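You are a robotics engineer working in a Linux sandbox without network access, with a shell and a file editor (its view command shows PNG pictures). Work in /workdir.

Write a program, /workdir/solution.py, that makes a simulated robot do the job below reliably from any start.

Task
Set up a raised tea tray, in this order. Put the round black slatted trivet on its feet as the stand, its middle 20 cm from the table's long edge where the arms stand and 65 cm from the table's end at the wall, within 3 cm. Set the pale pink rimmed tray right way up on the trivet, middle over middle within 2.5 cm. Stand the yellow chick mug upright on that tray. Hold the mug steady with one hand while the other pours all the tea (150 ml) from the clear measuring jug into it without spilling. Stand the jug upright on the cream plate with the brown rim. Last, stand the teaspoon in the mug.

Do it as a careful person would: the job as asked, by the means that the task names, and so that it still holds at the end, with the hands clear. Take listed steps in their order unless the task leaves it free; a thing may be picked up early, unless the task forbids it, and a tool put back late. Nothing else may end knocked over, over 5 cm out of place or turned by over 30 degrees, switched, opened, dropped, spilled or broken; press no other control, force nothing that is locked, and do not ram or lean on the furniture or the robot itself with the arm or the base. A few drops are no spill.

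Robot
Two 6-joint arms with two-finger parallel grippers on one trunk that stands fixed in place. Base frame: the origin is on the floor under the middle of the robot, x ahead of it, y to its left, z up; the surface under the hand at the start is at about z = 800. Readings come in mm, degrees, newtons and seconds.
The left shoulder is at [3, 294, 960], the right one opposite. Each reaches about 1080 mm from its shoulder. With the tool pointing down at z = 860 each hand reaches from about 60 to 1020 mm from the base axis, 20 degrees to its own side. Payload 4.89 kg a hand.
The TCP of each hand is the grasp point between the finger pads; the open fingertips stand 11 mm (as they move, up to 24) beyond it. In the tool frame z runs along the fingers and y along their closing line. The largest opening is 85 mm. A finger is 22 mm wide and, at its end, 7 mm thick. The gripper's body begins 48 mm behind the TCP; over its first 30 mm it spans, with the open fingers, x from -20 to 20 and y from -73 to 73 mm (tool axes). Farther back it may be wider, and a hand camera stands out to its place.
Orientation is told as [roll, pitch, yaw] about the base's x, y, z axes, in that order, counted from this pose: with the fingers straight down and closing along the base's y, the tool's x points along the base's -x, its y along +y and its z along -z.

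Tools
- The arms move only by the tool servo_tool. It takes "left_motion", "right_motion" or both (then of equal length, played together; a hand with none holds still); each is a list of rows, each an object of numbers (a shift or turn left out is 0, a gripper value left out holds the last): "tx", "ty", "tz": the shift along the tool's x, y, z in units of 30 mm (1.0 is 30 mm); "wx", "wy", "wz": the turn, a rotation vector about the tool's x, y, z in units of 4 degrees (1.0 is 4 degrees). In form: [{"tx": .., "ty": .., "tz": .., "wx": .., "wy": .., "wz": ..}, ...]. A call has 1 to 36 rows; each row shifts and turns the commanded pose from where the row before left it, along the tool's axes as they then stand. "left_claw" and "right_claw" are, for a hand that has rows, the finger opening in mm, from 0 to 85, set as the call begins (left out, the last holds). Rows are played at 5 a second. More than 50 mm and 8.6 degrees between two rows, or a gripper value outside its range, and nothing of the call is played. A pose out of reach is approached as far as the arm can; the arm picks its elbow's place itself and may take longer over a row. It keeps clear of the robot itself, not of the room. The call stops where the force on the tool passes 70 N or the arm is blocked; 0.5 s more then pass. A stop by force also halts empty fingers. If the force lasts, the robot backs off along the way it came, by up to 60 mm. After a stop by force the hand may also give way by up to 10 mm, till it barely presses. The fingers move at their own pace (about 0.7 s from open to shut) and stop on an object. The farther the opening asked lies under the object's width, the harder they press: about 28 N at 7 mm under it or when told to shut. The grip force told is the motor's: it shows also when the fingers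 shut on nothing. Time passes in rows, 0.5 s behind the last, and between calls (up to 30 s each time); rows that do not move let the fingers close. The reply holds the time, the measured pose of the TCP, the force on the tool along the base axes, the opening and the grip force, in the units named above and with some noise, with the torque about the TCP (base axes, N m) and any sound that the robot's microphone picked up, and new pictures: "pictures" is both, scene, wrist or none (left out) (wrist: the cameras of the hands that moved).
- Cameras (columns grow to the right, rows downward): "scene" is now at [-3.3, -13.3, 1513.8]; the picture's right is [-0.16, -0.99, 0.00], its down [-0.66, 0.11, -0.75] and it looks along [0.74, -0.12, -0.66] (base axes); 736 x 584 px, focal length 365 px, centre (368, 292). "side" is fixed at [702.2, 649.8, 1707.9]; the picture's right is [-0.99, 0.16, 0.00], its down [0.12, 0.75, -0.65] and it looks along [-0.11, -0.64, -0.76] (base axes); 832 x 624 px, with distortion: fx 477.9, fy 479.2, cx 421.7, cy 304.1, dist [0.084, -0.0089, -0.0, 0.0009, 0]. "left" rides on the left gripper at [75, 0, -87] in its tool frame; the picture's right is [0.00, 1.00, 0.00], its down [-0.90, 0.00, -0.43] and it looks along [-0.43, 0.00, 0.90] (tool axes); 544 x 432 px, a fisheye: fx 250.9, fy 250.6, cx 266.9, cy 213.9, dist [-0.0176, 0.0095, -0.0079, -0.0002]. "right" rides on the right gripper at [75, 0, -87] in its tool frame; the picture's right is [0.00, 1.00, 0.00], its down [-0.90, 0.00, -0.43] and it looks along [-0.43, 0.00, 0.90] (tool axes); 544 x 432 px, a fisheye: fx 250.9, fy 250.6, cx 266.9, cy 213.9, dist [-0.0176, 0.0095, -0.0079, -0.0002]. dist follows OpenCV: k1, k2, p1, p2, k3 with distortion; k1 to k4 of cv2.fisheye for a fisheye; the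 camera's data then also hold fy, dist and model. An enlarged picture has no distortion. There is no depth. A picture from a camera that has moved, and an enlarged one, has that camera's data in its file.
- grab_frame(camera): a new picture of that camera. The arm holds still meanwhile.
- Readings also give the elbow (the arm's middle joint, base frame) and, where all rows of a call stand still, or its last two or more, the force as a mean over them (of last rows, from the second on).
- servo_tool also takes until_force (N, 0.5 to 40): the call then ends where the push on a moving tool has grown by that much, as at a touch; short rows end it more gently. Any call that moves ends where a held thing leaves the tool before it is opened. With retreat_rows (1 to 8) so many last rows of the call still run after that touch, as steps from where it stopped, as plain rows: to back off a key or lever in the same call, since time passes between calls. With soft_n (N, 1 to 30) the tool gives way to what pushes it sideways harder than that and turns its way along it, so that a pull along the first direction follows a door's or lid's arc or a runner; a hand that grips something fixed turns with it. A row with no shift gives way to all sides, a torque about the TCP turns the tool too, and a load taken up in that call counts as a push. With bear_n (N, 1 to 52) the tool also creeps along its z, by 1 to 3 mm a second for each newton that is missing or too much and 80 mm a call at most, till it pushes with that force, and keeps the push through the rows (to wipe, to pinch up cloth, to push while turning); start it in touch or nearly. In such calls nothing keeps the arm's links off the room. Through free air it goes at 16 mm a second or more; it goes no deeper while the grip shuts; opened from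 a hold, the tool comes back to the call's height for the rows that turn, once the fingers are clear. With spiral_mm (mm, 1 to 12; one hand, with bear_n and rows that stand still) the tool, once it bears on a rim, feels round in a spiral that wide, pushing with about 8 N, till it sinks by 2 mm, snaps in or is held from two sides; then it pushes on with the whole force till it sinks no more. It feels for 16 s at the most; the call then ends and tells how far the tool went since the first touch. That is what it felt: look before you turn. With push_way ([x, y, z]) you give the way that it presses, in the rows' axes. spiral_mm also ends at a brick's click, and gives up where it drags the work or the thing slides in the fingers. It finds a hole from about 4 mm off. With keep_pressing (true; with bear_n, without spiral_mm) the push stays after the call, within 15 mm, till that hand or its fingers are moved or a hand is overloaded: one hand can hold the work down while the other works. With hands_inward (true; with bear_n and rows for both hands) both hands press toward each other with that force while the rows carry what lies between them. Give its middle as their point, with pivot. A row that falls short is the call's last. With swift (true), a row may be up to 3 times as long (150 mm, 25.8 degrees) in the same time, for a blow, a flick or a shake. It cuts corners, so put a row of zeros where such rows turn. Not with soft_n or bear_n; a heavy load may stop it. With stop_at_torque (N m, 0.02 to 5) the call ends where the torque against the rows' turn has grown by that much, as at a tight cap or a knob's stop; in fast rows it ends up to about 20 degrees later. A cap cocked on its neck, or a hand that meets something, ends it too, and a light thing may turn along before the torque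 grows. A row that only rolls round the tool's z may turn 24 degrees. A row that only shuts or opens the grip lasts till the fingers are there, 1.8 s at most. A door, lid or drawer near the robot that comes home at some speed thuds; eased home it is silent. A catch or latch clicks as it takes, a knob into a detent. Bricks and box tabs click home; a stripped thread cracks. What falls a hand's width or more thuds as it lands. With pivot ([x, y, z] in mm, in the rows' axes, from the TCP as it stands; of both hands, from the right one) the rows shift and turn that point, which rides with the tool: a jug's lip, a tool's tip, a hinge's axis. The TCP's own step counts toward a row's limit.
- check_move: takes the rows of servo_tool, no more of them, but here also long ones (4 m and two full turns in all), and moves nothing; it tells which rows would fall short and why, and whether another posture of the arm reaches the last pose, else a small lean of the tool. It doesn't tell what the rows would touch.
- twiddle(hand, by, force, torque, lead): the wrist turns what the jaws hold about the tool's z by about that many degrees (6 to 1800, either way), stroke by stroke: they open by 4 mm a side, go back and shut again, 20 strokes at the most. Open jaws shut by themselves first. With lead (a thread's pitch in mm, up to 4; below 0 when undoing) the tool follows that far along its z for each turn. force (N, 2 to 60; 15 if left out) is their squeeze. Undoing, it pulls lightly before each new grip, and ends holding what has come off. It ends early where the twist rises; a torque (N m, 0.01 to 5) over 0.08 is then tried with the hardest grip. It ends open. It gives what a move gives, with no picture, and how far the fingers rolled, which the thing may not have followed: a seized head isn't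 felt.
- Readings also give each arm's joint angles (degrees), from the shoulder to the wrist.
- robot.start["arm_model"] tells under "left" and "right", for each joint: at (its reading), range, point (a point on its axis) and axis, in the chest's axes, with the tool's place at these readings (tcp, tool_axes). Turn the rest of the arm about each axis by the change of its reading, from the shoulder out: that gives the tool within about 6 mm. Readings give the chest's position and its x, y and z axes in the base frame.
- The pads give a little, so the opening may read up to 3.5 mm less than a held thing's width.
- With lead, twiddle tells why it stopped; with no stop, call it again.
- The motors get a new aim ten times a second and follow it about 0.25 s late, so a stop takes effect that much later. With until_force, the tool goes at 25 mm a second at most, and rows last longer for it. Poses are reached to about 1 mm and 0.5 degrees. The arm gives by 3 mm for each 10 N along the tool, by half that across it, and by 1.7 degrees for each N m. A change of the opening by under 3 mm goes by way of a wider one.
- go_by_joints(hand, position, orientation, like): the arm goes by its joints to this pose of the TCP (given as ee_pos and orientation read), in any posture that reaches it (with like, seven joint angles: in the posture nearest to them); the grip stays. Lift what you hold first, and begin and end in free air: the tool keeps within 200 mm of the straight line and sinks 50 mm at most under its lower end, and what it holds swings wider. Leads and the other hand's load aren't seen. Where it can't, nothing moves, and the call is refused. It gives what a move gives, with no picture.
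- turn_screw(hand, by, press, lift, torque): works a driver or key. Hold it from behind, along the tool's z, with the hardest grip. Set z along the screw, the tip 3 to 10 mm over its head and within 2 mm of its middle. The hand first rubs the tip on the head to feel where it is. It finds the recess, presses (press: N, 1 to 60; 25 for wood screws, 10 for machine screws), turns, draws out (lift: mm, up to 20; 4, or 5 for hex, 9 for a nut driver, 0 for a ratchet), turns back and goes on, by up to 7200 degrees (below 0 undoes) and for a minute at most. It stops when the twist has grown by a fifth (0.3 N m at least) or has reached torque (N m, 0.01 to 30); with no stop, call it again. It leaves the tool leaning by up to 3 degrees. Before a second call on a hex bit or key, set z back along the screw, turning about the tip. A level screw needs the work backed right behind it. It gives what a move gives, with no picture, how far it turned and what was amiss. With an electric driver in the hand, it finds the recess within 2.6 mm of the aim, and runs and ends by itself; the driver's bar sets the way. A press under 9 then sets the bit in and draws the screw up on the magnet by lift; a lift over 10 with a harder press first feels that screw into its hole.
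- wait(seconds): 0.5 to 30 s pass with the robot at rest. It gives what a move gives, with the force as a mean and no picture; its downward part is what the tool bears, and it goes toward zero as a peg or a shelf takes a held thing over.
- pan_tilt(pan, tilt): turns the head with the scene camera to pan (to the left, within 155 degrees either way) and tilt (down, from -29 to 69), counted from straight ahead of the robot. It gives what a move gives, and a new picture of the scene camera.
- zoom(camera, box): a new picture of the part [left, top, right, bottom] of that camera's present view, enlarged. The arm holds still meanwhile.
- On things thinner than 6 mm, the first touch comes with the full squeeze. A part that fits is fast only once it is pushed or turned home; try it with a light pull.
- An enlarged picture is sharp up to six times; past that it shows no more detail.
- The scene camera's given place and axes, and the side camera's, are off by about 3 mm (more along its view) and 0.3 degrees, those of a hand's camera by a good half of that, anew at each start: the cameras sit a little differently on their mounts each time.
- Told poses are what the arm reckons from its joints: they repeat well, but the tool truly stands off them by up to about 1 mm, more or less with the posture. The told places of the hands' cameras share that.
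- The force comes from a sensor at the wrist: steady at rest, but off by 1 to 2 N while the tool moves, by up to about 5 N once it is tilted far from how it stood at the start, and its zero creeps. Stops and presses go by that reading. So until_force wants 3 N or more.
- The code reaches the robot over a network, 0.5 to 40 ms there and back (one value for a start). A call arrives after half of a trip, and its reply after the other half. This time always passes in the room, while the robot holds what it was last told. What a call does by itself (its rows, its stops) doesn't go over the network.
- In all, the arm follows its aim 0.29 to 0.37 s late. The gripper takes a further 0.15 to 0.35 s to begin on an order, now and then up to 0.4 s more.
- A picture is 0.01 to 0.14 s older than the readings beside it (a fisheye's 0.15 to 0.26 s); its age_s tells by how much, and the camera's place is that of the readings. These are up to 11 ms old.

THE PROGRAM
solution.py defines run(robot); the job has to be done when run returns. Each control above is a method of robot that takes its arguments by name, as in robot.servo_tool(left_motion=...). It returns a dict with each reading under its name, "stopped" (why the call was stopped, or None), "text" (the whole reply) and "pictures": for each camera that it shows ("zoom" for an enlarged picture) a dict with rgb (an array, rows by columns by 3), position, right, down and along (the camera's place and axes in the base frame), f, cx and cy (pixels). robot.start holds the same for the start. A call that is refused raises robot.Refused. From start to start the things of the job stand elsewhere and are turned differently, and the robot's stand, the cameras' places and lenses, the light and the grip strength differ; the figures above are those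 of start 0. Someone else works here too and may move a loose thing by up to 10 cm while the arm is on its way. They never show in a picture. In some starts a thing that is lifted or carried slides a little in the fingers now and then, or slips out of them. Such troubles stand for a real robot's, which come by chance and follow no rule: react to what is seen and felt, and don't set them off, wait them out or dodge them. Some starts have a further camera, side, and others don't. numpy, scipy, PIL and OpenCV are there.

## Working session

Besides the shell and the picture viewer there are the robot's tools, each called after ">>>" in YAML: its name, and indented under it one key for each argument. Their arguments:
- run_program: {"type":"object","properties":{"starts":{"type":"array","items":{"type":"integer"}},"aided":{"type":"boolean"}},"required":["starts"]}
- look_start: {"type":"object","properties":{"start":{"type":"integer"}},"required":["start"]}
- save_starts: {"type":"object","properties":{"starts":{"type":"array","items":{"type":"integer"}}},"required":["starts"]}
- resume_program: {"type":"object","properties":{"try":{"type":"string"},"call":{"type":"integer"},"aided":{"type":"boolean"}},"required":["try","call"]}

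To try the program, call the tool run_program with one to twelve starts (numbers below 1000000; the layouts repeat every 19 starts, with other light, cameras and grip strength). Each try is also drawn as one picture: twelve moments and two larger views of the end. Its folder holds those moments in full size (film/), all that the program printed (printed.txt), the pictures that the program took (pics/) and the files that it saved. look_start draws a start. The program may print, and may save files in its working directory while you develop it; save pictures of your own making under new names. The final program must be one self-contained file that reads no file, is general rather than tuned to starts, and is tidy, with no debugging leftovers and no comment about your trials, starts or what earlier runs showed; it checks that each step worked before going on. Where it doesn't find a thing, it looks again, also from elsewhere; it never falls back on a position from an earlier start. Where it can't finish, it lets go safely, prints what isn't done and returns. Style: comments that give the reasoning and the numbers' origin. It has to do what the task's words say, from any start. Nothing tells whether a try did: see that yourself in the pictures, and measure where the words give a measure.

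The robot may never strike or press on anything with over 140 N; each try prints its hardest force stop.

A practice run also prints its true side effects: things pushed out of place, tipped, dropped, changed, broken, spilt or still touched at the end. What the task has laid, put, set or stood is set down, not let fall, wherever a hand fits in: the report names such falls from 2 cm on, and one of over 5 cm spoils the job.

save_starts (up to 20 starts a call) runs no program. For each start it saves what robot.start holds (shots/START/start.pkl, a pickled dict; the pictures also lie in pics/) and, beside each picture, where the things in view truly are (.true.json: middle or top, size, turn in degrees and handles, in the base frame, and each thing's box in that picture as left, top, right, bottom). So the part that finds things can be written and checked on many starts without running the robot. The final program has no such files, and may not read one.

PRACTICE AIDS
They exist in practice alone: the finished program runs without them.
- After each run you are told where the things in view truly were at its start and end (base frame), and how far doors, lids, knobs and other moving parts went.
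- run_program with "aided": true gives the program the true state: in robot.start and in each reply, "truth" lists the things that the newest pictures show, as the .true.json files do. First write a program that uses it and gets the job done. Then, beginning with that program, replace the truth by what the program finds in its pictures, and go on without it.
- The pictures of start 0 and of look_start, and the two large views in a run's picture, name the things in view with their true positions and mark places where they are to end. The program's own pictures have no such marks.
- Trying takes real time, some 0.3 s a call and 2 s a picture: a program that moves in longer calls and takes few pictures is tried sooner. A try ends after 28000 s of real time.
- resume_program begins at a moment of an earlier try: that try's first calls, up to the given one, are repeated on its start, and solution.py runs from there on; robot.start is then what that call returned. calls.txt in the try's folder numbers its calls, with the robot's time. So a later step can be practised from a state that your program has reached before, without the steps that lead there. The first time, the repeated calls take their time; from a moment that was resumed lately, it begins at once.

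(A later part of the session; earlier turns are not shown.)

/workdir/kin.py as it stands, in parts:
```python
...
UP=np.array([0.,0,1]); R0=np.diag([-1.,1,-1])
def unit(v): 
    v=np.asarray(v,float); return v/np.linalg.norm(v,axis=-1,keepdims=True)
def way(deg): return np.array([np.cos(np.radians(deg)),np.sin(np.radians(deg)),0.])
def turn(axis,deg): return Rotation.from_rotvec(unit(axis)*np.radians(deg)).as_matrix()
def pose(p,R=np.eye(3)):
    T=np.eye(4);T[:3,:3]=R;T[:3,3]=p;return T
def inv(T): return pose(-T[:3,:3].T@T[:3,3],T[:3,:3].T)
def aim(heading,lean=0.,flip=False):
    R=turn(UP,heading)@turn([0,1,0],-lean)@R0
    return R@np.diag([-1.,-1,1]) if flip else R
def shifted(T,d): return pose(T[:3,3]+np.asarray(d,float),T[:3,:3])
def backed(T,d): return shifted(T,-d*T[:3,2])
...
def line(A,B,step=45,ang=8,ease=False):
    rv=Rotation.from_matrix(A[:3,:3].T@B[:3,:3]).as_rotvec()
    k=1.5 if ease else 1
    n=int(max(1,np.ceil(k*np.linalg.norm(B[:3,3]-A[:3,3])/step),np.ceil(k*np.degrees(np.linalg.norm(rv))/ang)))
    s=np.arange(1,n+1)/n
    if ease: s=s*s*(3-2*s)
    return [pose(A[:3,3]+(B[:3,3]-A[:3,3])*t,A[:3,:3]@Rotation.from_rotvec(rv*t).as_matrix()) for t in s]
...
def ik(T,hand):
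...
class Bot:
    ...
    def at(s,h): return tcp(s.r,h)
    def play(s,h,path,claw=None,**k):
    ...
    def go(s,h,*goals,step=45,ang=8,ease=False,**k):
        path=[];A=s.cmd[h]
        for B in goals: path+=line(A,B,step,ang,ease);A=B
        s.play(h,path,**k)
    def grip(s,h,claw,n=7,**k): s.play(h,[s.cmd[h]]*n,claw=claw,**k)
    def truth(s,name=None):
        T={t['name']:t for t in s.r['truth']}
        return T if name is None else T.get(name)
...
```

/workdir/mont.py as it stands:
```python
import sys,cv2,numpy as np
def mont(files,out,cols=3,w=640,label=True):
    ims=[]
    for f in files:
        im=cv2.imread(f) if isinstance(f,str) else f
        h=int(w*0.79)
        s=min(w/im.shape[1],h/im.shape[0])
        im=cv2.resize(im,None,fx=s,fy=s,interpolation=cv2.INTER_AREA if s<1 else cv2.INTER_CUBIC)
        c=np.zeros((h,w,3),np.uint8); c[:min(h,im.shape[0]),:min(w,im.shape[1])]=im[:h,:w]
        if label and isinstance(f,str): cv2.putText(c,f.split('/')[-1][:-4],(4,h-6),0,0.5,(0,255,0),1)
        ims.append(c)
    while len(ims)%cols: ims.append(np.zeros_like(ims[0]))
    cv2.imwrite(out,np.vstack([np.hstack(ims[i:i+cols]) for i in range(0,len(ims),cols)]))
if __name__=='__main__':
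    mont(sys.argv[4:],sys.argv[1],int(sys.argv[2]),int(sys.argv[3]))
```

View /workdir/view/a.png

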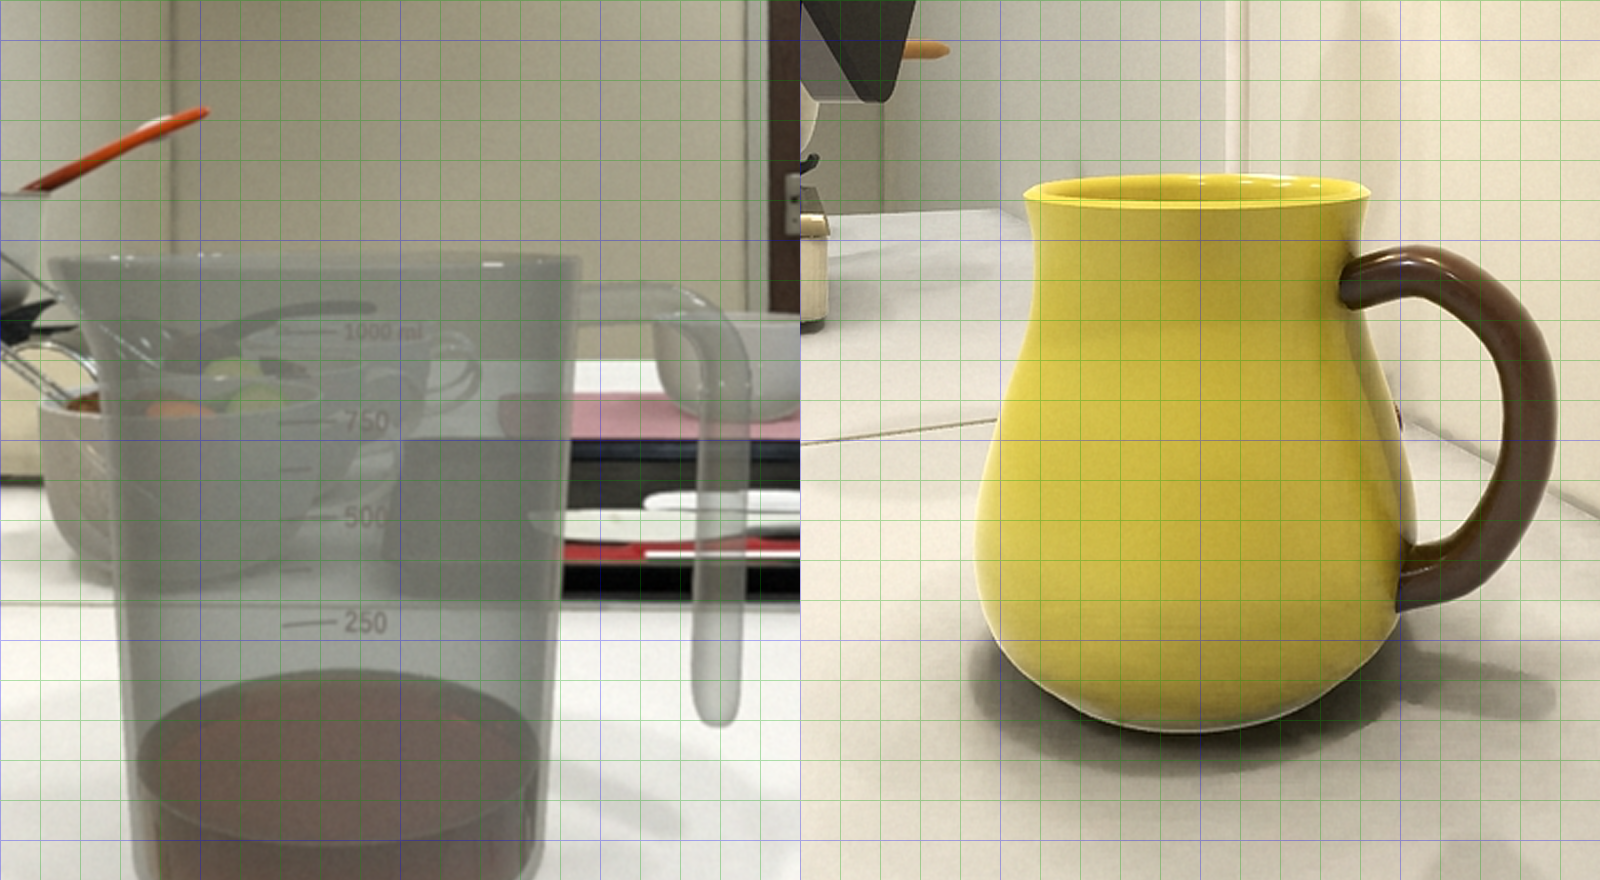

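View /workdir/view/b.png

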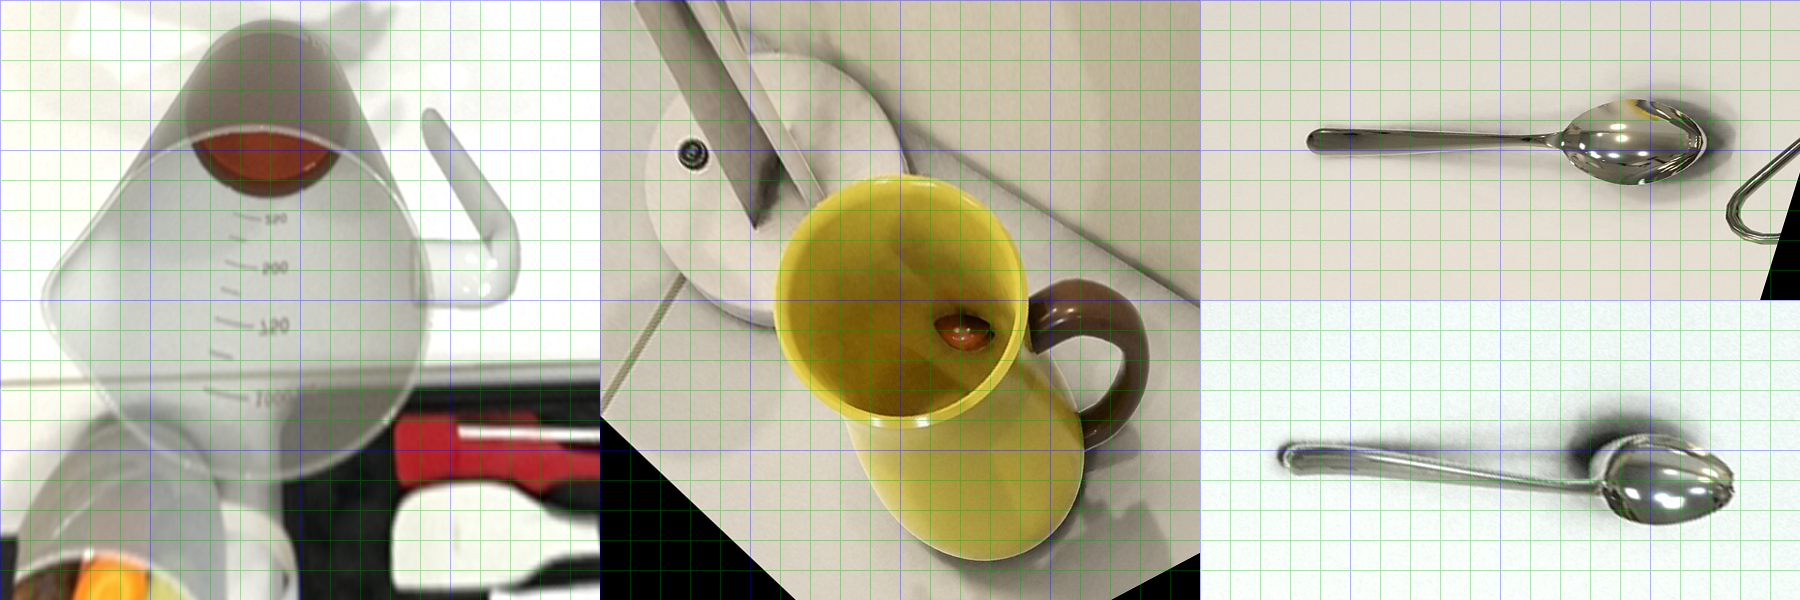

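```bash
cd /workdir; cat > solution.py <<'E'
import sys; sys.path.insert(0,'/workdir')
from kin import *
def run(robot):
    b=Bot(robot); T=b.truth()
    def tr(n):
        b.r=robot.grab_frame(camera='side')
        t=b.truth(n); print('   TRUTH',n,t and {k:t[k] for k in('centre','yaw','tilt','foot_top_z')})
    def down(h,d,f=4):
        b.play(h,line(b.cmd[h],shifted(b.cmd[h],[0,0,-d]),4),until_force=f); b.cmd[h]=b.at(h)
    def still(h): b.grip(h,None,3)
    goal=np.array([630,20,800.])
    t=T['trivet'];c=np.array(t['centre'])
    G=pose([c[0],c[1],825],aim((t['yaw']+90)%180-90))
    b.go('left',shifted(G,[0,0,40]),claw=54); still('left')
    down('left',40,6)
    b.grip('left',0,pictures='wrist')
    b.go('left',shifted(b.cmd['left'],[0,0,50]),step=15); still('left'); tr('trivet')
    b.go('left',pose(goal+[0,0,45],G[:3,:3]),step=30);still('left')
    down('left',30); tr('trivet')
    b.grip('left',54)
    b.go('left',shifted(b.cmd['left'],[0,0,60]),step=15); tr('trivet')
    b.go('left',pose([400,400,1150],R0),claw=85)
    t=T['small tray'];c=np.array(t['centre'])
    G=pose([c[0]+101,c[1],830],aim(90))
    b.go('right',shifted(G,[0,0,40]),claw=30); still('right')
    down('right',40,4)
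    b.go('right',shifted(b.cmd['right'],[0,0,2]))
    b.grip('right',0,pictures='wrist')
    z=b.cmd['right'][2,3]
    b.go('right',shifted(b.cmd['right'],[0,0,80]),step=10); still('right'); tr('small tray')
    b.go('right',pose(goal+[101,0,z-800+60],G[:3,:3]),step=30);still('right');tr('small tray')
    down('right',50); tr('small tray')
    b.grip('right',30)
    b.go('right',shifted(b.cmd['right'],[0,0,200]),step=25); tr('small tray')
    t=T['chick mug'];m=np.array(t['centre'])-10*way(t['yaw'])-15*way(t['yaw']-90);m[2]=800
    az=t['yaw']+180  # pinch at the back of the mug
    G=pose(m+39*way(az)+[0,0,112],aim(az-90)@np.eye(3))
    G=pose(m+39*way(az)+[0,0,112],turn([1,0,0],-20)@aim(az-90)) if 0 else G
    az=170
    G=pose(m+39*way(az)+[0,0,114],aim(az-270,25))
    print(ik(G,'right'))
    b.go('right',pose([700,-300,1050],aim(0)),backed(G,60),claw=36);still('right')
    b.go('right',G,step=10)
    b.grip('right',0,pictures='wrist'); tr('chick mug')
    b.go('right',shifted(G,[0,0,80]),step=10); still('right'); tr('chick mug')
    H=inv(pose(m))@G
    Q=pose(goal+[0,0,21],turn(UP,60))@H; print(ik(Q,'right'))
    b.go('right',shifted(Q,[0,0,60]),step=30);b.go('right',shifted(Q,[0,0,20]),step=10);still('right');tr('chick mug')
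    down('right',40);tr('chick mug')
    b.grip('right',36)
    b.go('right',backed(b.cmd['right'],70),step=15); tr('chick mug')
    b.go('right',pose([450,-350,1150],R0))
    t=T['measuring jug'];j=np.array(t['centre'])-15.5*way(t['yaw']);j[2]=800
    G=pose(j+94*way(t['yaw'])+[0,0,122],aim(t['yaw']+180,45,True)); print(ik(G,'left'))
    G=pose(j+94*way(t['yaw'])+[0,0,122],aim(t['yaw']+180,45)); print(ik(G,'left'))
    b.go('left',backed(G,70),claw=50);still('left')
    b.go('left',G,step=10)
    b.grip('left',0,pictures='wrist');tr('measuring jug')
    b.go('left',shifted(G,[0,0,80]),step=10); still('left'); tr('measuring jug')
    robot.wait(seconds=5);tr('measuring jug')
E
```

```text
(no output)
```

>>> run_program:
  starts: [9]
  aided: true

```text
start 9: the program ran to its end; ended at 100 s after 59 calls; force stops 0; side effects: spilled 4 ml or g; something was spilt; picture: runs/004_start9/film.png
truly, at the start (base frame, mm): trivet middle [657.0, 91.0, 809.0], turned 82.0 degrees; back table top [740.0, 134.0, 800.0], turned 90.0 degrees; small tray middle [535.0, -295.0, 810.0], turned 90.0 degrees; chick mug middle [828.0, -500.0, 857.0], turned -58.0 degrees; measuring jug middle [868.0, 57.0, 872.0], turned 88.0 degrees; side plate middle [884.0, 390.0, 809.0], turned 66.0 degrees; teaspoon middle [904.0, -261.0, 807.0], turned 21.0 degrees
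truly, at the end (base frame, mm): trivet middle [661.0, 90.0, 809.0], turned 82.0 degrees; back table top [740.0, 134.0, 800.0], turned 90.0 degrees; small tray middle [631.0, 22.0, 828.0], turned 90.0 degrees; chick mug middle [638.0, -4.0, 878.0], turned -10.0 degrees; measuring jug middle [855.0, 102.0, 872.0], turned 64.0 degrees; side plate middle [884.0, 390.0, 809.0], turned 66.0 degrees; teaspoon middle [904.0, -261.0, 807.0], turned 21.0 degrees; spatula middle [1097.0, 239.0, 809.0], turned 86.0 degrees; carrot piece middle [1089.0, -46.0, 852.0], turned -152.0 degrees; shiitake mushroom middle [1086.0, -77.0, 870.0], turned 58.0 degrees; courgette piece middle [1121.0, -25.0, 857.0], turned -27.0 degrees; shiitake mushroom middle [1116.0, -14.0, 827.0], turned -58.0 degrees; probe thermometer middle [1080.0, 260.0, 813.0], turned 86.0 degrees; vegetable cup middle [1116.0, -32.0, 838.0], turned 92.0 degrees; spatula middle [1149.0, 249.0, 810.0], turned 88.0 degrees; thermometer button middle [1085.0, 343.0, 820.0], slid to -0.0 (shut 0.0, open 2.0)
truly, parts that move: lamp head turns from -30 (shut) to 50 (open) degrees: -0.4 at the start, -0.4 to -0.4 on the way, -0.4 at the end; lamp button slides from 0 (shut) to 2 (open) mm: -0 at the start, -0 to -0 on the way, -0 at the end; thermometer button slides from 0 (shut) to 2 (open) mm: -0 at the start, -0 to -0 on the way, -0 at the end
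.02] gap 7.5 35.0
 r 72.8 [605.4, -10.9, 953.0] [0.2, -25.0, -40.1] F [0.6, 1.3, -4.0] M [-0.24, 0.23, -0.03] gap 7.5 34.7
   TRUTH chick mug {'centre': [640.0, -4.0, 896.0], 'yaw': -5.0, 'tilt': 3, 'foot_top_z': [834.0, 959.0]}
STOP stopped in row 6 (right hand): the force on the tool changed by as much as was asked; the commanded pose now lies on the row's line, as far along as the tool got 22.2 
 r 74.6 [605.9, -10.6, 937.2] [0.5, -25.0, -40.2] F [0.7, 1.7, -2.3] M [-0.13, 0.14, -0.04] gap 7.5 34.6
   TRUTH chick mug {'centre': [641.0, -3.0, 881.0], 'yaw': -5.0, 'tilt': 3, 'foot_top_z': [819.0, 942.0]}
 r 77.3 [605.9, -10.6, 937.2] [0.5, -25.0, -40.2] F [0.6, 1.4, -0.5] M [-0.22, 0.1, -0.08] gap 35.9 0.0
 r 79.0 [582.5, 8.5, 1000.6] [0.5, -25.0, -40.1] F [0.6, 1.4, -0.5] M [-0.19, 0.1, -0.07] gap 35.9 0.1
   TRUTH chick mug {'centre': [638.0, -4.0, 878.0], 'yaw': -10.0, 'tilt': 0, 'foot_top_z': [821.0, 935.0]}
 r 81.8 [450.1, -349.4, 1151.3] [-0.2, -0.3, 0.0] F [-0.5, -0.2, -0.2] M [0.01, -0.05, 0.02] gap 35.9 0.0
(array([ -1.43856292,  53.0199986 ,   0.        ,  54.27618076,
       103.86379211,  45.10305778,  85.14295912]), np.float64(727.2120764004353))
(array([ -1.43856292,  53.0199986 ,   0.        ,  54.27618076,
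       103.86379211,  45.10305778, -94.85704088]), np.float64(727.2120764004353))
 l 85.0 [872.6, 184.3, 971.2] [-0.4, -45.0, -91.9] F [1.9, 0.2, 0.7] M [0.02, 0.17, -0.2] gap 49.9 0.1
 l 86.3 [872.6, 184.5, 971.0] [-0.2, -45.1, -91.9] F [2.4, 0.3, 0.9] M [0.04, 0.23, -0.25] gap 49.9 0.0
 l 88.5 [870.9, 134.7, 922.0] [-0.2, -45.1, -91.9] F [2.4, 0.1, 0.6] M [0.03, 0.23, -0.23] gap 49.9 0.1
 l 91.1 [870.9, 134.7, 922.0] [-0.2, -45.1, -91.9] F [2.2, -0.5, 0.2] M [0.04, 0.2, -0.19] gap 21.6 34.9
   TRUTH measuring jug {'centre': [868.0, 57.0, 872.0], 'yaw': 88.0, 'tilt': 0, 'foot_top_z': [800.0, 945.0]}
 l 93.5 [871.6, 135.2, 1002.9] [-0.4, -45.5, -91.8] F [1.9, 0.0, 0.5] M [0.03, 0.18, -0.22] gap 0.0 25.3
STOP stopped in row 1 (left hand): the held thing left the tool; the commanded pose is now the measured one 1.1 
 l 94.2 [871.6, 135.1, 1002.6] [-0.4, -45.5, -91.8] F [2.0, -0.2, 0.5] M [0.06, 0.19, -0.22] gap 0.0 25.6 stopped in row 1 (left hand): the held thing left the tool; the commanded pose is now the measured one
   TRUTH measuring jug {'centre': [855.0, 102.0, 872.0], 'yaw': 64.0, 'tilt': 0, 'foot_top_z': [800.0, 945.0]}
   TRUTH measuring jug {'centre': [855.0, 102.0, 872.0], 'yaw': 64.0, 'tilt': 0, 'foot_top_z': [800.0, 945.0]}
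```

```bash
cd /workdir; cut -c1-190 runs/004_start9/printed.txt | head -56; P=runs/004_start9/pics; python3 mont.py view/a.png 4 480 $P/*left.png $P/*right.png
```

```text
 l 2.9 [657.1, 90.7, 865.6] [0.4, 0.2, 82.1] F [0.2, -0.3, -0.4] M [0.04, 0.02, 0.01] gap 54.3 0.1
 l 4.2 [657.1, 90.5, 865.5] [0.2, 0.2, 82.1] F [-0.2, -0.2, -0.2] M [0.03, -0.02, 0.01] gap 54.3 0.1
STOP stopped in row 10 (left hand): the force on the tool changed by as much as was asked; the commanded pose now lies on the row's line, as far along as the tool got 13.4 
 l 6.7 [657.2, 90.2, 838.4] [0.1, 0.1, 82.1] F [-0.8, -0.1, 1.7] M [0.06, -0.01, 0.01] gap 54.3 0.1
 l 9.8 [657.2, 90.3, 841.9] [-0.2, 0.0, 82.1] F [-1.2, 0.2, 8.7] M [0.09, 0.1, 0.0] gap 0.0 25.3
STOP stopped in row 3 (left hand): the held thing left the tool; the commanded pose is now the measured one 40.2 
 l 10.8 [657.2, 90.6, 848.2] [-0.1, 0.0, 82.1] F [0.5, -0.1, 0.0] M [0.03, 0.07, 0.01] gap 0.0 28.2 stopped in row 3 (left hand): the held thing left the tool; the commanded pose is now the 
 l 12.1 [657.3, 90.5, 847.9] [-0.1, 0.0, 82.1] F [0.1, 0.0, 0.1] M [0.01, 0.02, 0.01] gap 0.0 27.9
   TRUTH trivet {'centre': [661.0, 90.0, 809.0], 'yaw': 82.0, 'tilt': 0, 'foot_top_z': [800.0, 818.0]}
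 l 13.4 [629.9, 20.2, 844.2] [-0.2, 0.0, 82.1] F [0.0, -0.3, -0.3] M [0.05, 0.01, 0.0] gap 0.0 27.9
 l 14.7 [629.8, 20.1, 844.2] [-0.1, 0.0, 82.1] F [-0.1, 0.4, -0.5] M [-0.05, 0.0, -0.01] gap 0.0 28.2
STOP stopped in row 3 (left hand): the force on the tool changed by as much as was asked; the commanded pose now lies on the row's line, as far along as the tool got 26.9 
 l 15.8 [629.8, 19.9, 841.9] [-0.1, 0.0, 82.1] F [0.0, 0.5, 0.8] M [-0.05, 0.04, 0.0] gap 0.0 28.2
   TRUTH trivet {'centre': [661.0, 90.0, 809.0], 'yaw': 82.0, 'tilt': 0, 'foot_top_z': [800.0, 818.0]}
 l 19.0 [629.9, 19.9, 842.1] [-0.2, 0.0, 82.1] F [0.1, 0.5, -0.6] M [-0.07, 0.03, 0.0] gap 54.1 0.1
 l 20.4 [629.5, 20.0, 901.6] [-0.2, 0.0, 82.1] F [-0.1, 0.5, -0.1] M [-0.07, -0.01, -0.01] gap 54.1 0.1
   TRUTH trivet {'centre': [661.0, 90.0, 809.0], 'yaw': 82.0, 'tilt': 0, 'foot_top_z': [800.0, 818.0]}
 l 23.6 [400.9, 399.8, 1149.7] [-0.4, 0.0, 0.0] F [-0.5, 0.1, -0.1] M [0.0, -0.06, 0.01] gap 84.8 0.0
 r 26.8 [635.5, -295.4, 869.2] [0.1, 0.0, 90.0] F [-0.3, -0.4, 0.2] M [0.06, -0.07, 0.02] gap 29.9 0.1
 r 28.1 [635.4, -295.4, 869.4] [-0.1, 0.0, 89.9] F [-0.2, -0.5, 0.6] M [0.06, -0.05, 0.0] gap 29.9 0.1
 r 30.8 [635.6, -295.3, 829.4] [-0.1, 0.0, 89.9] F [0.0, 0.2, 0.8] M [-0.05, -0.03, 0.02] gap 29.9 0.0
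 r 31.6 [635.7, -295.5, 831.4] [-0.1, 0.0, 89.9] F [0.1, 0.2, 0.4] M [-0.05, 0.02, 0.02] gap 29.9 0.0
 r 34.3 [635.7, -295.6, 831.6] [0.5, 0.0, 89.9] F [0.6, 0.0, 1.2] M [0.01, 0.32, 0.09] gap 5.7 33.3
 r 36.6 [635.6, -295.4, 911.5] [-0.1, -0.1, 89.9] F [-0.3, 0.0, -1.8] M [-0.01, -0.21, 0.01] gap 3.1 30.9
 r 37.9 [635.6, -295.4, 911.4] [-0.1, -0.1, 89.9] F [0.0, 0.0, -1.9] M [-0.01, -0.16, 0.01] gap 3.1 30.6
   TRUTH small tray {'centre': [543.0, -294.0, 856.0], 'yaw': 90.0, 'tilt': 20, 'foot_top_z': [813.0, 900.0]}
 r 41.1 [730.4, 20.3, 890.9] [0.4, -0.1, 90.1] F [-0.4, -0.4, -0.5] M [0.02, 0.01, 0.09] gap 3.1 29.7
 r 42.4 [730.4, 20.2, 890.9] [0.3, -0.1, 90.1] F [-0.7, -0.6, -0.7] M [0.08, -0.01, 0.06] gap 3.1 30.2
   TRUTH small tray {'centre': [635.0, 21.0, 844.0], 'yaw': 90.0, 'tilt': 15, 'foot_top_z': [808.0, 880.0]}
STOP stopped in row 13 (right hand): the force on the tool changed by as much as was asked; the commanded pose now lies on the row's line, as far along as the tool got 10.6 
 r 45.5 [729.7, 20.3, 851.9] [0.5, 0.2, 89.9] F [0.8, 0.2, 2.1] M [-0.03, 0.28, 0.01] gap 5.2 33.2
   TRUTH small tray {'centre': [630.0, 21.0, 828.0], 'yaw': 90.0, 'tilt': 1, 'foot_top_z': [815.0, 842.0]}
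 r 48.2 [730.9, 20.2, 851.8] [0.0, 0.3, 89.9] F [-0.8, 0.0, 0.1] M [0.0, -0.09, 0.01] gap 29.9 0.1
 r 50.7 [729.1, 19.3, 1050.9] [0.0, 0.3, 89.9] F [-0.4, -0.3, -0.2] M [0.01, -0.04, -0.01] gap 29.9 0.0
   TRUTH small tray {'centre': [631.0, 22.0, 828.0], 'yaw': 90.0, 'tilt': 0, 'foot_top_z': [818.0, 838.0]}
(array([ -6.87848372,  41.13906744,   0.        ,  70.44586627,
       110.13037928, 114.96036547,  93.4434719 ]), np.float64(667.6901601917427))
 r 56.4 [802.7, -452.2, 966.4] [0.5, -24.7, -99.9] F [1.1, 0.8, -0.9] M [-0.17, 0.17, -0.02] gap 35.9 0.1
 r 57.7 [802.7, -452.4, 966.7] [0.5, -24.8, -99.8] F [0.9, 0.8, -0.8] M [-0.16, 0.15, -0.02] gap 35.9 0.0
 r 59.6 [798.8, -477.1, 912.6] [0.5, -24.8, -99.8] F [1.1, 0.8, -0.7] M [-0.15, 0.19, -0.01] gap 35.9 0.0
 r 62.3 [798.9, -477.1, 912.8] [0.8, -24.8, -100.5] F [0.9, 0.3, 0.5] M [-0.14, 0.0, -0.04] gap 8.1 34.9
   TRUTH chick mug {'centre': [825.0, -504.0, 857.0], 'yaw': -66.0, 'tilt': 0, 'foot_top_z': [800.0, 915.0]}
 r 64.7 [798.6, -477.1, 991.7] [0.2, -24.7, -100.2] F [0.8, 0.4, -4.7] M [-0.04, 0.23, -0.01] gap 7.5 34.8
 r 66.0 [798.7, -477.1, 991.8] [0.3, -24.7, -100.2] F [1.2, 0.3, -4.6] M [-0.01, 0.29, -0.03] gap 7.5 35.3
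   TRUTH chick mug {'centre': [822.0, -504.0, 935.0], 'yaw': -65.0, 'tilt': 3, 'foot_top_z': [873.0, 997.0]}
(array([ 33.96475882,  29.56959581,   0.        ,  89.10504565,
       126.01435304, 113.96478095,  72.40497515]), np.float64(582.6605693223642))
 r 70.1 [605.0, -10.0, 993.0] [0.2, -25.0, -40.1] F [0.1, 1.0, -3.9] M [-0.19, 0.16, -0.01] gap 7.5 34.5
 r 71.6 [605.5, -10.9, 953.0] [0.2, -25.0, -40.0] F [0.6, 1.1, -3.7] M [-0.2, 0.22, -0.02] gap 7.5 35.0
 r 72.8 [605.4, -10.9, 953.0] [0.2, -25.0, -40.1] F [0.6, 1.3, -4.0] M [-0.24, 0.23, -0.03] gap 7.5 34.7
   TRUTH chick mug {'centre': [640.0, -4.0, 896.0], 'yaw': -5.0, 'tilt': 3, 'foot_top_z': [834.0, 959.0]}
STOP stopped in row 6 (right hand): the force on the tool changed by as much as was asked; the commanded pose now lies on the row's line, as far along as the tool got 22.2 
 r 74.6 [605.9, -10.6, 937.2] [0.5, -25.0, -40.2] F [0.7, 1.7, -2.3] M [-0.13, 0.14, -0.04] gap 7.5 34.6
   TRUTH chick mug {'centre': [641.0, -3.0, 881.0], 'yaw': -5.0, 'tilt': 3, 'foot_top_z': [819.0, 942.0]}
 r 77.3 [605.9, -10.6, 937.2] [0.5, -25.0, -40.2] F [0.6, 1.4, -0.5] M [-0.22, 0.1, -0.08] gap 35.9 0.0
 r 79.0 [582.5, 8.5, 1000.6] [0.5, -25.0, -40.1] F [0.6, 1.4, -0.5] M [-0.19, 0.1, -0.07] gap 35.9 0.1
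```

View /workdir/runs/004_start9/film.png

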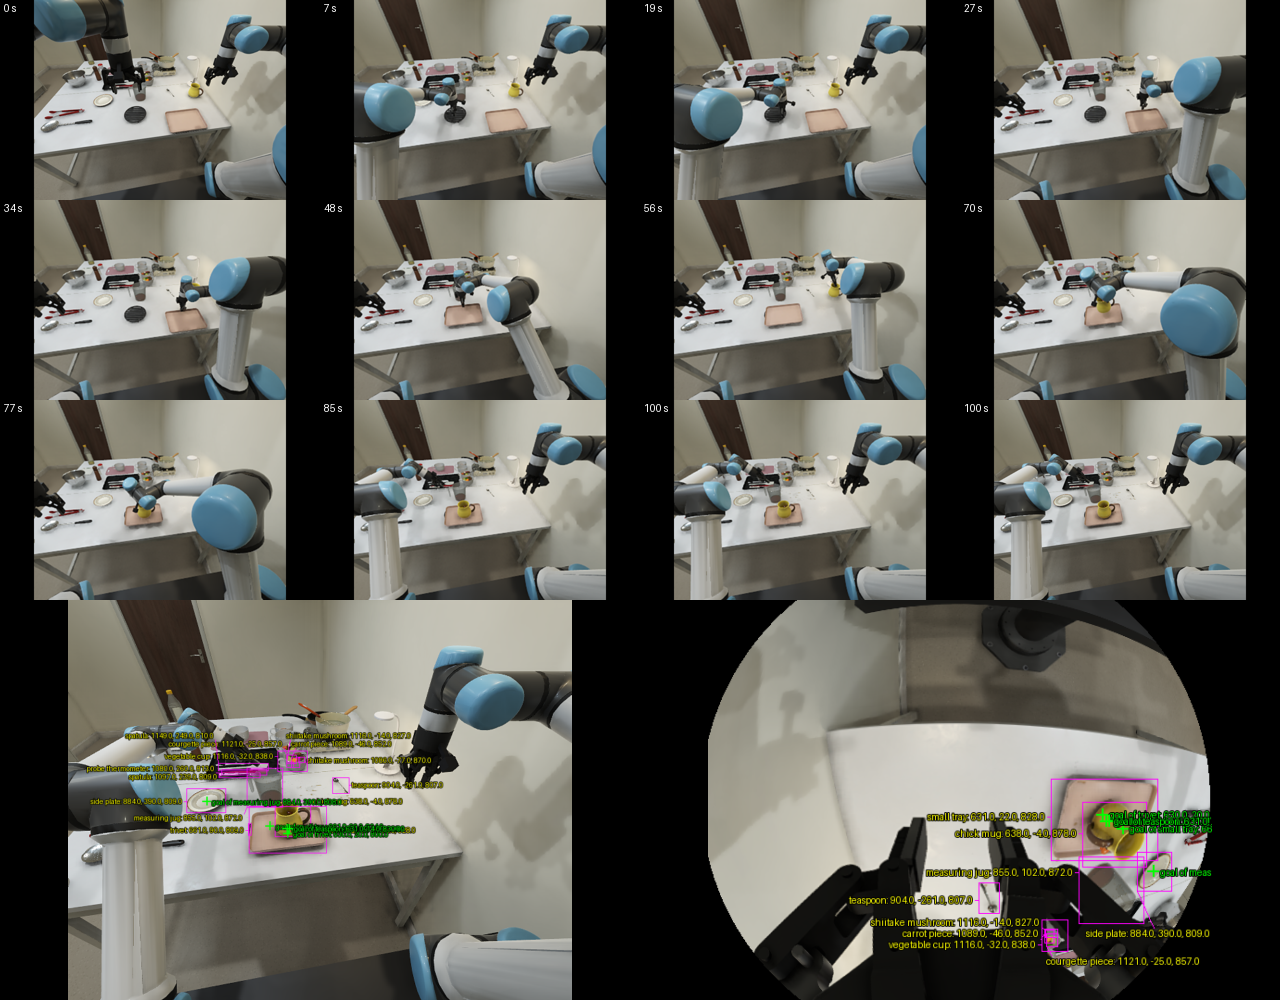

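```bash
cd /workdir; cat > solution.py <<'E'
import sys; sys.path.insert(0,'/workdir')
from kin import *
def axes(z,y):
    z=unit(z);y=unit(y-z*(np.dot(y,z)));return np.column_stack([np.cross(y,z),y,z])
def run(robot):
    b=Bot(robot); T=b.truth()
    def tr(n):
        t=b.truth(n); print('   TRUTH',n,t and {k:t[k] for k in('centre','yaw','tilt','foot_top_z')})
    def down(h,d,f=4):
        b.play(h,line(b.cmd[h],shifted(b.cmd[h],[0,0,-d]),4),until_force=f); b.cmd[h]=b.at(h)
    def still(h): b.grip(h,None,3)
    t=T['trivet'];c=np.array(t['centre'])
    show=b.show
    for off,gap in [(0,13),(0,56),(0,51),(68+42,85),(71+42,85)]:
        G=pose(c*[1,1,0]+[0,0,825]+off*way(t['yaw']+90),aim((t['yaw']+90)%180-90))
        b.show=lambda *a:None
        b.go('left',shifted(G,[0,0,25]),claw=gap); still('left')
        b.show=show
        print(off,gap)
        down('left',30,6)
        b.show=lambda *a:None
        b.go('left',shifted(G,[0,0,25]))
    b.show=show
    b.go('left',pose([600,300,1100],R0))
    def test(name,G,gap=45):
        print('=====',name,np.round(ik(G,'left')[0]))
        b.show=lambda *a:None
        b.go('left',shifted(backed(G,60),[0,0,100]),backed(G,60),claw=gap);still('left')
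        b.go('left',G,step=10)
        b.show=show
        still('left')
        b.grip('left',0,pictures='wrist');tr('measuring jug')
        for dz in (6,12,20,30):
            b.go('left',shifted(G,[0,0,dz]),shifted(G,[0,0,dz]),shifted(G,[0,0,dz]),step=5);tr('measuring jug')
        b.show=lambda *a:None
        b.go('left',G,step=5)
        b.grip('left',gap)
        b.go('left',backed(G,60),shifted(backed(G,60),[0,0,100]),step=20)
        b.r=robot.grab_frame(camera='side')
        b.show=show
    def jug():
        t=b.truth('measuring jug');u=way(t['yaw']);j=np.array(t['centre'])-15.5*u;j[2]=800
        return j,u,t['yaw']
    j,u,y=jug(); test('E side pinch of leg 20deg',pose(j+96*u+[0,0,95],aim(y-90,70)),36)
    j,u,y=jug(); test('B vertical deep',pose(j+92*u+[0,0,108],aim(y-180,5)))
    j,u,y=jug(); test('A level',pose(j+100*u+[0,0,95],aim(y-180,75)))
    j,u,y=jug(); test('F rim',pose(j+58*way(y+45)+[0,0,135],aim(y+45-90,0)),30)
    j,u,y=jug(); test('C 45',pose(j+94*u+[0,0,122],aim(y-180,45)))
E
```

```text
(no output)
```

>>> run_program:
  starts: [9]
  aided: true

```text
start 9: the program ran to its end; ended at 157 s after 86 calls; force stops 0; side effects: none; picture: runs/005_start9/film.png
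truly, at the start (base frame, mm): trivet middle [657.0, 91.0, 809.0], turned 82.0 degrees; back table top [740.0, 134.0, 800.0], turned 90.0 degrees; small tray middle [535.0, -295.0, 810.0], turned 90.0 degrees; chick mug middle [828.0, -500.0, 857.0], turned -58.0 degrees; measuring jug middle [868.0, 57.0, 872.0], turned 88.0 degrees; side plate middle [884.0, 390.0, 809.0], turned 66.0 degrees; teaspoon middle [904.0, -261.0, 807.0], turned 21.0 degrees
truly, at the end (base frame, mm): trivet middle [657.0, 91.0, 809.0], turned 82.0 degrees; back table top [740.0, 134.0, 800.0], turned 90.0 degrees; small tray middle [535.0, -295.0, 810.0], turned 90.0 degrees; chick mug middle [828.0, -500.0, 857.0], turned -58.0 degrees; measuring jug middle [872.0, 58.0, 872.0], turned 85.0 degrees; side plate middle [884.0, 390.0, 809.0], turned 66.0 degrees; teaspoon middle [904.0, -261.0, 807.0], turned 21.0 degrees; spatula middle [1097.0, 239.0, 809.0], turned 86.0 degrees; probe thermometer middle [1080.0, 260.0, 813.0], turned 86.0 degrees; thermometer button middle [1085.0, 343.0, 820.0], slid to -0.0 (shut 0.0, open 2.0); spatula middle [1149.0, 249.0, 810.0], turned 88.0 degrees; carrot piece middle [1089.0, -46.0, 852.0], turned -152.0 degrees; courgette piece middle [1121.0, -25.0, 857.0], turned -27.0 degrees; shiitake mushroom middle [1086.0, -77.0, 870.0], turned 58.0 degrees; shiitake mushroom middle [1116.0, -14.0, 827.0], turned -58.0 degrees; vegetable cup middle [1116.0, -32.0, 838.0], turned 92.0 degrees
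truly, parts that move: thermometer button slides from 0 (shut) to 2 (open) mm: -0 at the start, -0 to -0 on the way, -0 at the end
: 0, 'foot_top_z': [829.0, 974.0]}
===== F rim [14. 54.  0. 40. 94. 90. 55.]
STOP None 98.7 
 l 115.6 [836.4, 81.2, 934.9] [0.2, 0.0, 40.8] F [0.1, 0.2, 0.5] M [-0.03, 0.01, 0.01] gap 29.9 0.1
 l 118.3 [837.2, 80.7, 937.6] [-1.2, 0.0, 40.8] F [1.0, -1.1, 3.8] M [-0.5, -0.38, -0.02] gap 5.2 33.7
   TRUTH measuring jug {'centre': [874.0, 54.0, 874.0], 'yaw': 85.0, 'tilt': 2, 'foot_top_z': [799.0, 950.0]}
 l 119.8 [836.6, 81.8, 940.5] [0.0, 0.1, 40.8] F [0.8, -0.1, -1.5] M [-0.16, -0.01, -0.01] gap 5.2 33.3
   TRUTH measuring jug {'centre': [873.0, 56.0, 876.0], 'yaw': 85.0, 'tilt': 3, 'foot_top_z': [797.0, 954.0]}
 l 121.3 [836.9, 82.1, 945.2] [0.4, 0.1, 40.8] F [0.5, 0.1, -3.3] M [0.1, 0.19, 0.0] gap 5.2 33.3
   TRUTH measuring jug {'centre': [872.0, 58.0, 879.0], 'yaw': 85.0, 'tilt': 5, 'foot_top_z': [799.0, 960.0]}
 l 122.8 [836.3, 81.8, 954.5] [0.4, 0.1, 40.8] F [-0.1, 0.0, -3.6] M [0.1, 0.09, -0.01] gap 5.2 33.0
   TRUTH measuring jug {'centre': [871.0, 57.0, 889.0], 'yaw': 85.0, 'tilt': 5, 'foot_top_z': [808.0, 969.0]}
 l 124.3 [836.0, 81.8, 964.1] [0.4, 0.1, 40.8] F [0.8, -0.4, -3.5] M [0.17, 0.21, -0.01] gap 5.2 33.0
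   TRUTH measuring jug {'centre': [871.0, 58.0, 898.0], 'yaw': 85.0, 'tilt': 5, 'foot_top_z': [817.0, 979.0]}
STOP None 20.8 
===== C 45 [ -1.  56.   0.  49.  98.  45. -99.]
 l 141.5 [877.6, 136.0, 922.0] [0.1, -45.0, -95.0] F [2.1, -0.2, 0.3] M [0.03, 0.2, -0.21] gap 44.7 0.0
 l 144.2 [877.6, 136.0, 922.0] [0.2, -45.0, -95.1] F [1.7, 0.3, 0.2] M [-0.02, 0.15, -0.15] gap 21.6 34.9
   TRUTH measuring jug {'centre': [871.0, 58.0, 872.0], 'yaw': 85.0, 'tilt': 0, 'foot_top_z': [800.0, 945.0]}
 l 145.7 [878.0, 136.0, 926.7] [0.1, -44.5, -95.0] F [2.0, -0.3, -3.0] M [0.3, 0.17, -0.23] gap 21.6 34.7
   TRUTH measuring jug {'centre': [872.0, 58.0, 877.0], 'yaw': 85.0, 'tilt': 1, 'foot_top_z': [803.0, 950.0]}
 l 147.3 [878.6, 136.5, 933.9] [0.1, -45.0, -95.0] F [2.2, -0.1, -2.4] M [0.32, 0.19, -0.24] gap 21.6 34.5
   TRUTH measuring jug {'centre': [872.0, 59.0, 884.0], 'yaw': 85.0, 'tilt': 0, 'foot_top_z': [812.0, 957.0]}
 l 148.8 [878.6, 136.2, 941.5] [0.0, -45.0, -94.9] F [1.8, 0.3, -3.3] M [0.19, 0.16, -0.19] gap 21.6 34.3
   TRUTH measuring jug {'centre': [872.0, 58.0, 892.0], 'yaw': 85.0, 'tilt': 0, 'foot_top_z': [819.0, 965.0]}
 l 150.2 [877.9, 136.3, 951.3] [0.0, -45.0, -94.9] F [2.0, 0.4, -3.4] M [0.18, 0.17, -0.22] gap 21.6 35.1
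   TRUTH measuring jug {'centre': [872.0, 58.0, 902.0], 'yaw': 85.0, 'tilt': 0, 'foot_top_z': [829.0, 974.0]}
```

```bash
cd /workdir; cut -c1-130 runs/005_start9/printed.txt | head -58; P=runs/005_start9/pics; python3 mont.py view/a.png 3 480 $P/*left.png
```

```text
0 13
STOP stopped in row 5 (left hand): the force on the tool changed by as much as was asked; the commanded pose now lies on the row's
 l 5.9 [656.4, 90.7, 842.4] [0.1, 0.1, 82.1] F [0.1, -0.7, 0.7] M [0.09, 0.04, 0.01] gap 13.3 0.0
0 56
STOP stopped in row 6 (left hand): the force on the tool changed by as much as was asked; the commanded pose now lies on the row's
 l 11.3 [657.7, 90.8, 837.9] [0.1, 0.1, 82.1] F [0.1, 0.3, 1.0] M [-0.02, 0.08, 0.02] gap 56.4 0.0
0 51
STOP stopped in row 6 (left hand): the force on the tool changed by as much as was asked; the commanded pose now lies on the row's
 l 17.1 [657.1, 91.1, 838.7] [-0.2, -0.3, 81.6] F [-0.5, 0.3, 1.3] M [-0.05, 0.06, 0.0] gap 51.5 0.1
110 85
STOP stopped in row 8 (left hand): the force on the tool changed by as much as was asked; the commanded pose now lies on the row's
 l 22.8 [548.1, 106.3, 828.2] [-0.6, 0.1, 82.2] F [-0.3, 0.2, 2.0] M [-0.02, -0.03, 0.0] gap 85.3 0.4
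113 85
STOP stopped in row 8 (left hand): the force on the tool changed by as much as was asked; the commanded pose now lies on the row's
 l 28.0 [545.2, 106.6, 828.9] [0.2, 0.1, 82.2] F [-0.6, 0.5, 1.8] M [-0.01, -0.09, 0.0] gap 85.3 0.4
 l 31.8 [601.3, 298.4, 1099.5] [0.0, 0.3, -0.4] F [-0.3, -0.4, 0.0] M [0.05, -0.05, -0.01] gap 85.3 0.0
===== E side pinch of leg 20deg [ 13.  57.   0.  85. 212. 101.   4.]
 l 39.6 [870.8, 136.0, 892.9] [0.3, -69.5, -2.5] F [1.7, 0.6, 1.7] M [-0.07, 0.23, -0.02] gap 36.4 0.1
 l 42.3 [870.6, 135.8, 893.4] [-2.4, -69.5, 0.0] F [2.0, -0.8, 3.8] M [-0.62, 0.27, -0.08] gap 10.4 34.8
   TRUTH measuring jug {'centre': [877.0, 55.0, 873.0], 'yaw': 84.0, 'tilt': 0, 'foot_top_z': [800.0, 946.0]}
 l 43.8 [871.1, 135.8, 898.1] [0.5, -69.4, -2.7] F [2.2, -0.5, -0.3] M [-0.02, 0.25, -0.01] gap 9.9 34.3
   TRUTH measuring jug {'centre': [878.0, 56.0, 875.0], 'yaw': 84.0, 'tilt': 2, 'foot_top_z': [799.0, 951.0]}
 l 45.3 [871.5, 136.3, 903.8] [1.7, -69.4, -3.8] F [2.1, 0.6, -1.9] M [0.2, 0.21, -0.07] gap 9.9 34.8
   TRUTH measuring jug {'centre': [878.0, 57.0, 879.0], 'yaw': 84.0, 'tilt': 3, 'foot_top_z': [802.0, 957.0]}
 l 46.8 [871.9, 136.2, 912.2] [0.0, -69.8, -2.2] F [1.8, 0.7, -1.7] M [0.2, 0.21, -0.08] gap 9.9 34.8
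   TRUTH measuring jug {'centre': [879.0, 56.0, 888.0], 'yaw': 84.0, 'tilt': 3, 'foot_top_z': [812.0, 965.0]}
 l 48.3 [871.2, 136.7, 922.3] [0.0, -69.8, -2.2] F [2.7, -0.1, -1.6] M [0.24, 0.27, 0.01] gap 9.9 35.1
   TRUTH measuring jug {'centre': [878.0, 57.0, 899.0], 'yaw': 84.0, 'tilt': 3, 'foot_top_z': [822.0, 975.0]}
===== B vertical deep [  9.  60.   0.  34.  94.  85. -85.]
STOP None 95.1 
 l 65.7 [882.3, 129.7, 907.5] [-0.2, -5.2, -93.9] F [0.7, 0.4, -0.2] M [-0.07, 0.1, 0.0] gap 45.2 0.0
 l 68.3 [882.2, 129.8, 907.5] [-0.2, -5.2, -94.0] F [0.2, 0.3, -0.9] M [-0.05, 0.06, -0.03] gap 22.1 34.9
   TRUTH measuring jug {'centre': [878.0, 53.0, 872.0], 'yaw': 87.0, 'tilt': 0, 'foot_top_z': [800.0, 945.0]}
 l 69.9 [882.1, 129.9, 914.0] [-0.2, -5.0, -94.0] F [0.7, -0.1, -2.5] M [0.1, 0.09, 0.0] gap 22.1 34.8
   TRUTH measuring jug {'centre': [878.0, 54.0, 875.0], 'yaw': 87.0, 'tilt': 3, 'foot_top_z': [799.0, 952.0]}
 l 71.3 [882.4, 129.8, 919.7] [-0.2, -5.0, -93.9] F [0.2, 0.8, -2.4] M [0.02, 0.0, 0.01] gap 22.1 34.4
   TRUTH measuring jug {'centre': [878.0, 55.0, 878.0], 'yaw': 87.0, 'tilt': 5, 'foot_top_z': [798.0, 957.0]}
 l 72.8 [882.1, 129.8, 927.6] [-0.3, -5.0, -94.0] F [0.6, 0.6, -2.3] M [0.06, 0.09, -0.02] gap 22.1 34.5
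   TRUTH measuring jug {'centre': [877.0, 56.0, 881.0], 'yaw': 86.0, 'tilt': 8, 'foot_top_z': [796.0, 965.0]}
 l 74.3 [882.2, 129.3, 937.6] [-0.3, -4.9, -94.0] F [0.2, 0.4, -2.9] M [0.13, 0.04, -0.03] gap 22.1 34.8
   TRUTH measuring jug {'centre': [877.0, 58.0, 885.0], 'yaw': 86.0, 'tilt': 13, 'foot_top_z': [795.0, 975.0]}
STOP None 30.9 
===== A level [  -6.   63.    0.   48.   79.   18. -124.]
 l 88.6 [882.0, 137.3, 894.9] [-0.7, -75.1, -93.4] F [3.4, -0.4, -0.2] M [-0.05, 0.1, -0.48] gap 45.5 0.0
 l 91.3 [881.9, 137.3, 894.9] [-0.6, -75.1, -93.5] F [4.2, -0.5, 0.2] M [0.04, 0.11, -0.51] gap 21.6 34.8
   TRUTH measuring jug {'centre': [876.0, 53.0, 872.0], 'yaw': 86.0, 'tilt': 0, 'foot_top_z': [800.0, 945.0]}
 l 92.8 [882.5, 137.5, 900.2] [-0.7, -74.6, -93.4] F [3.9, -0.7, -2.9] M [0.31, 0.1, -0.56] gap 21.6 35.5
   TRUTH measuring jug {'centre': [877.0, 53.0, 877.0], 'yaw': 86.0, 'tilt': 1, 'foot_top_z': [804.0, 950.0]}
 l 94.3 [882.3, 137.9, 907.0] [-1.1, -75.1, -93.1] F [3.8, -0.7, -2.8] M [0.33, 0.09, -0.54] gap 21.6 35.0
   TRUTH measuring jug {'centre': [877.0, 53.0, 885.0], 'yaw': 86.0, 'tilt': 0, 'foot_top_z': [812.0, 957.0]}
 l 95.8 [881.8, 137.5, 914.9] [-1.1, -75.1, -93.1] F [4.0, -0.5, -3.1] M [0.28, 0.1, -0.58] gap 21.6 34.3
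   TRUTH measuring jug {'centre': [876.0, 53.0, 892.0], 'yaw': 86.0, 'tilt': 0, 'foot_top_z': [820.0, 965.0]}
 l 97.3 [882.8, 138.1, 924.2] [-1.1, -75.1, -93.0] F [4.0, -0.4, -3.3] M [0.24, 0.1, -0.57] gap 21.6 34.8
   TRUTH measuring jug {'centre': [877.0, 54.0, 902.0], 'yaw': 86.0, 'tilt': 0, 'foot_top_z': [829.0, 974.0]}
===== F rim [14. 54.  0. 40. 94. 90. 55.]
STOP None 98.7 
 l 115.6 [836.4, 81.2, 934.9] [0.2, 0.0, 40.8] F [0.1, 0.2, 0.5] M [-0.03, 0.01, 0.01] gap 29.9 0.1
 l 118.3 [837.2, 80.7, 937.6] [-1.2, 0.0, 40.8] F [1.0, -1.1, 3.8] M [-0.5, -0.38, -0.02] gap 5.2 33.7
```

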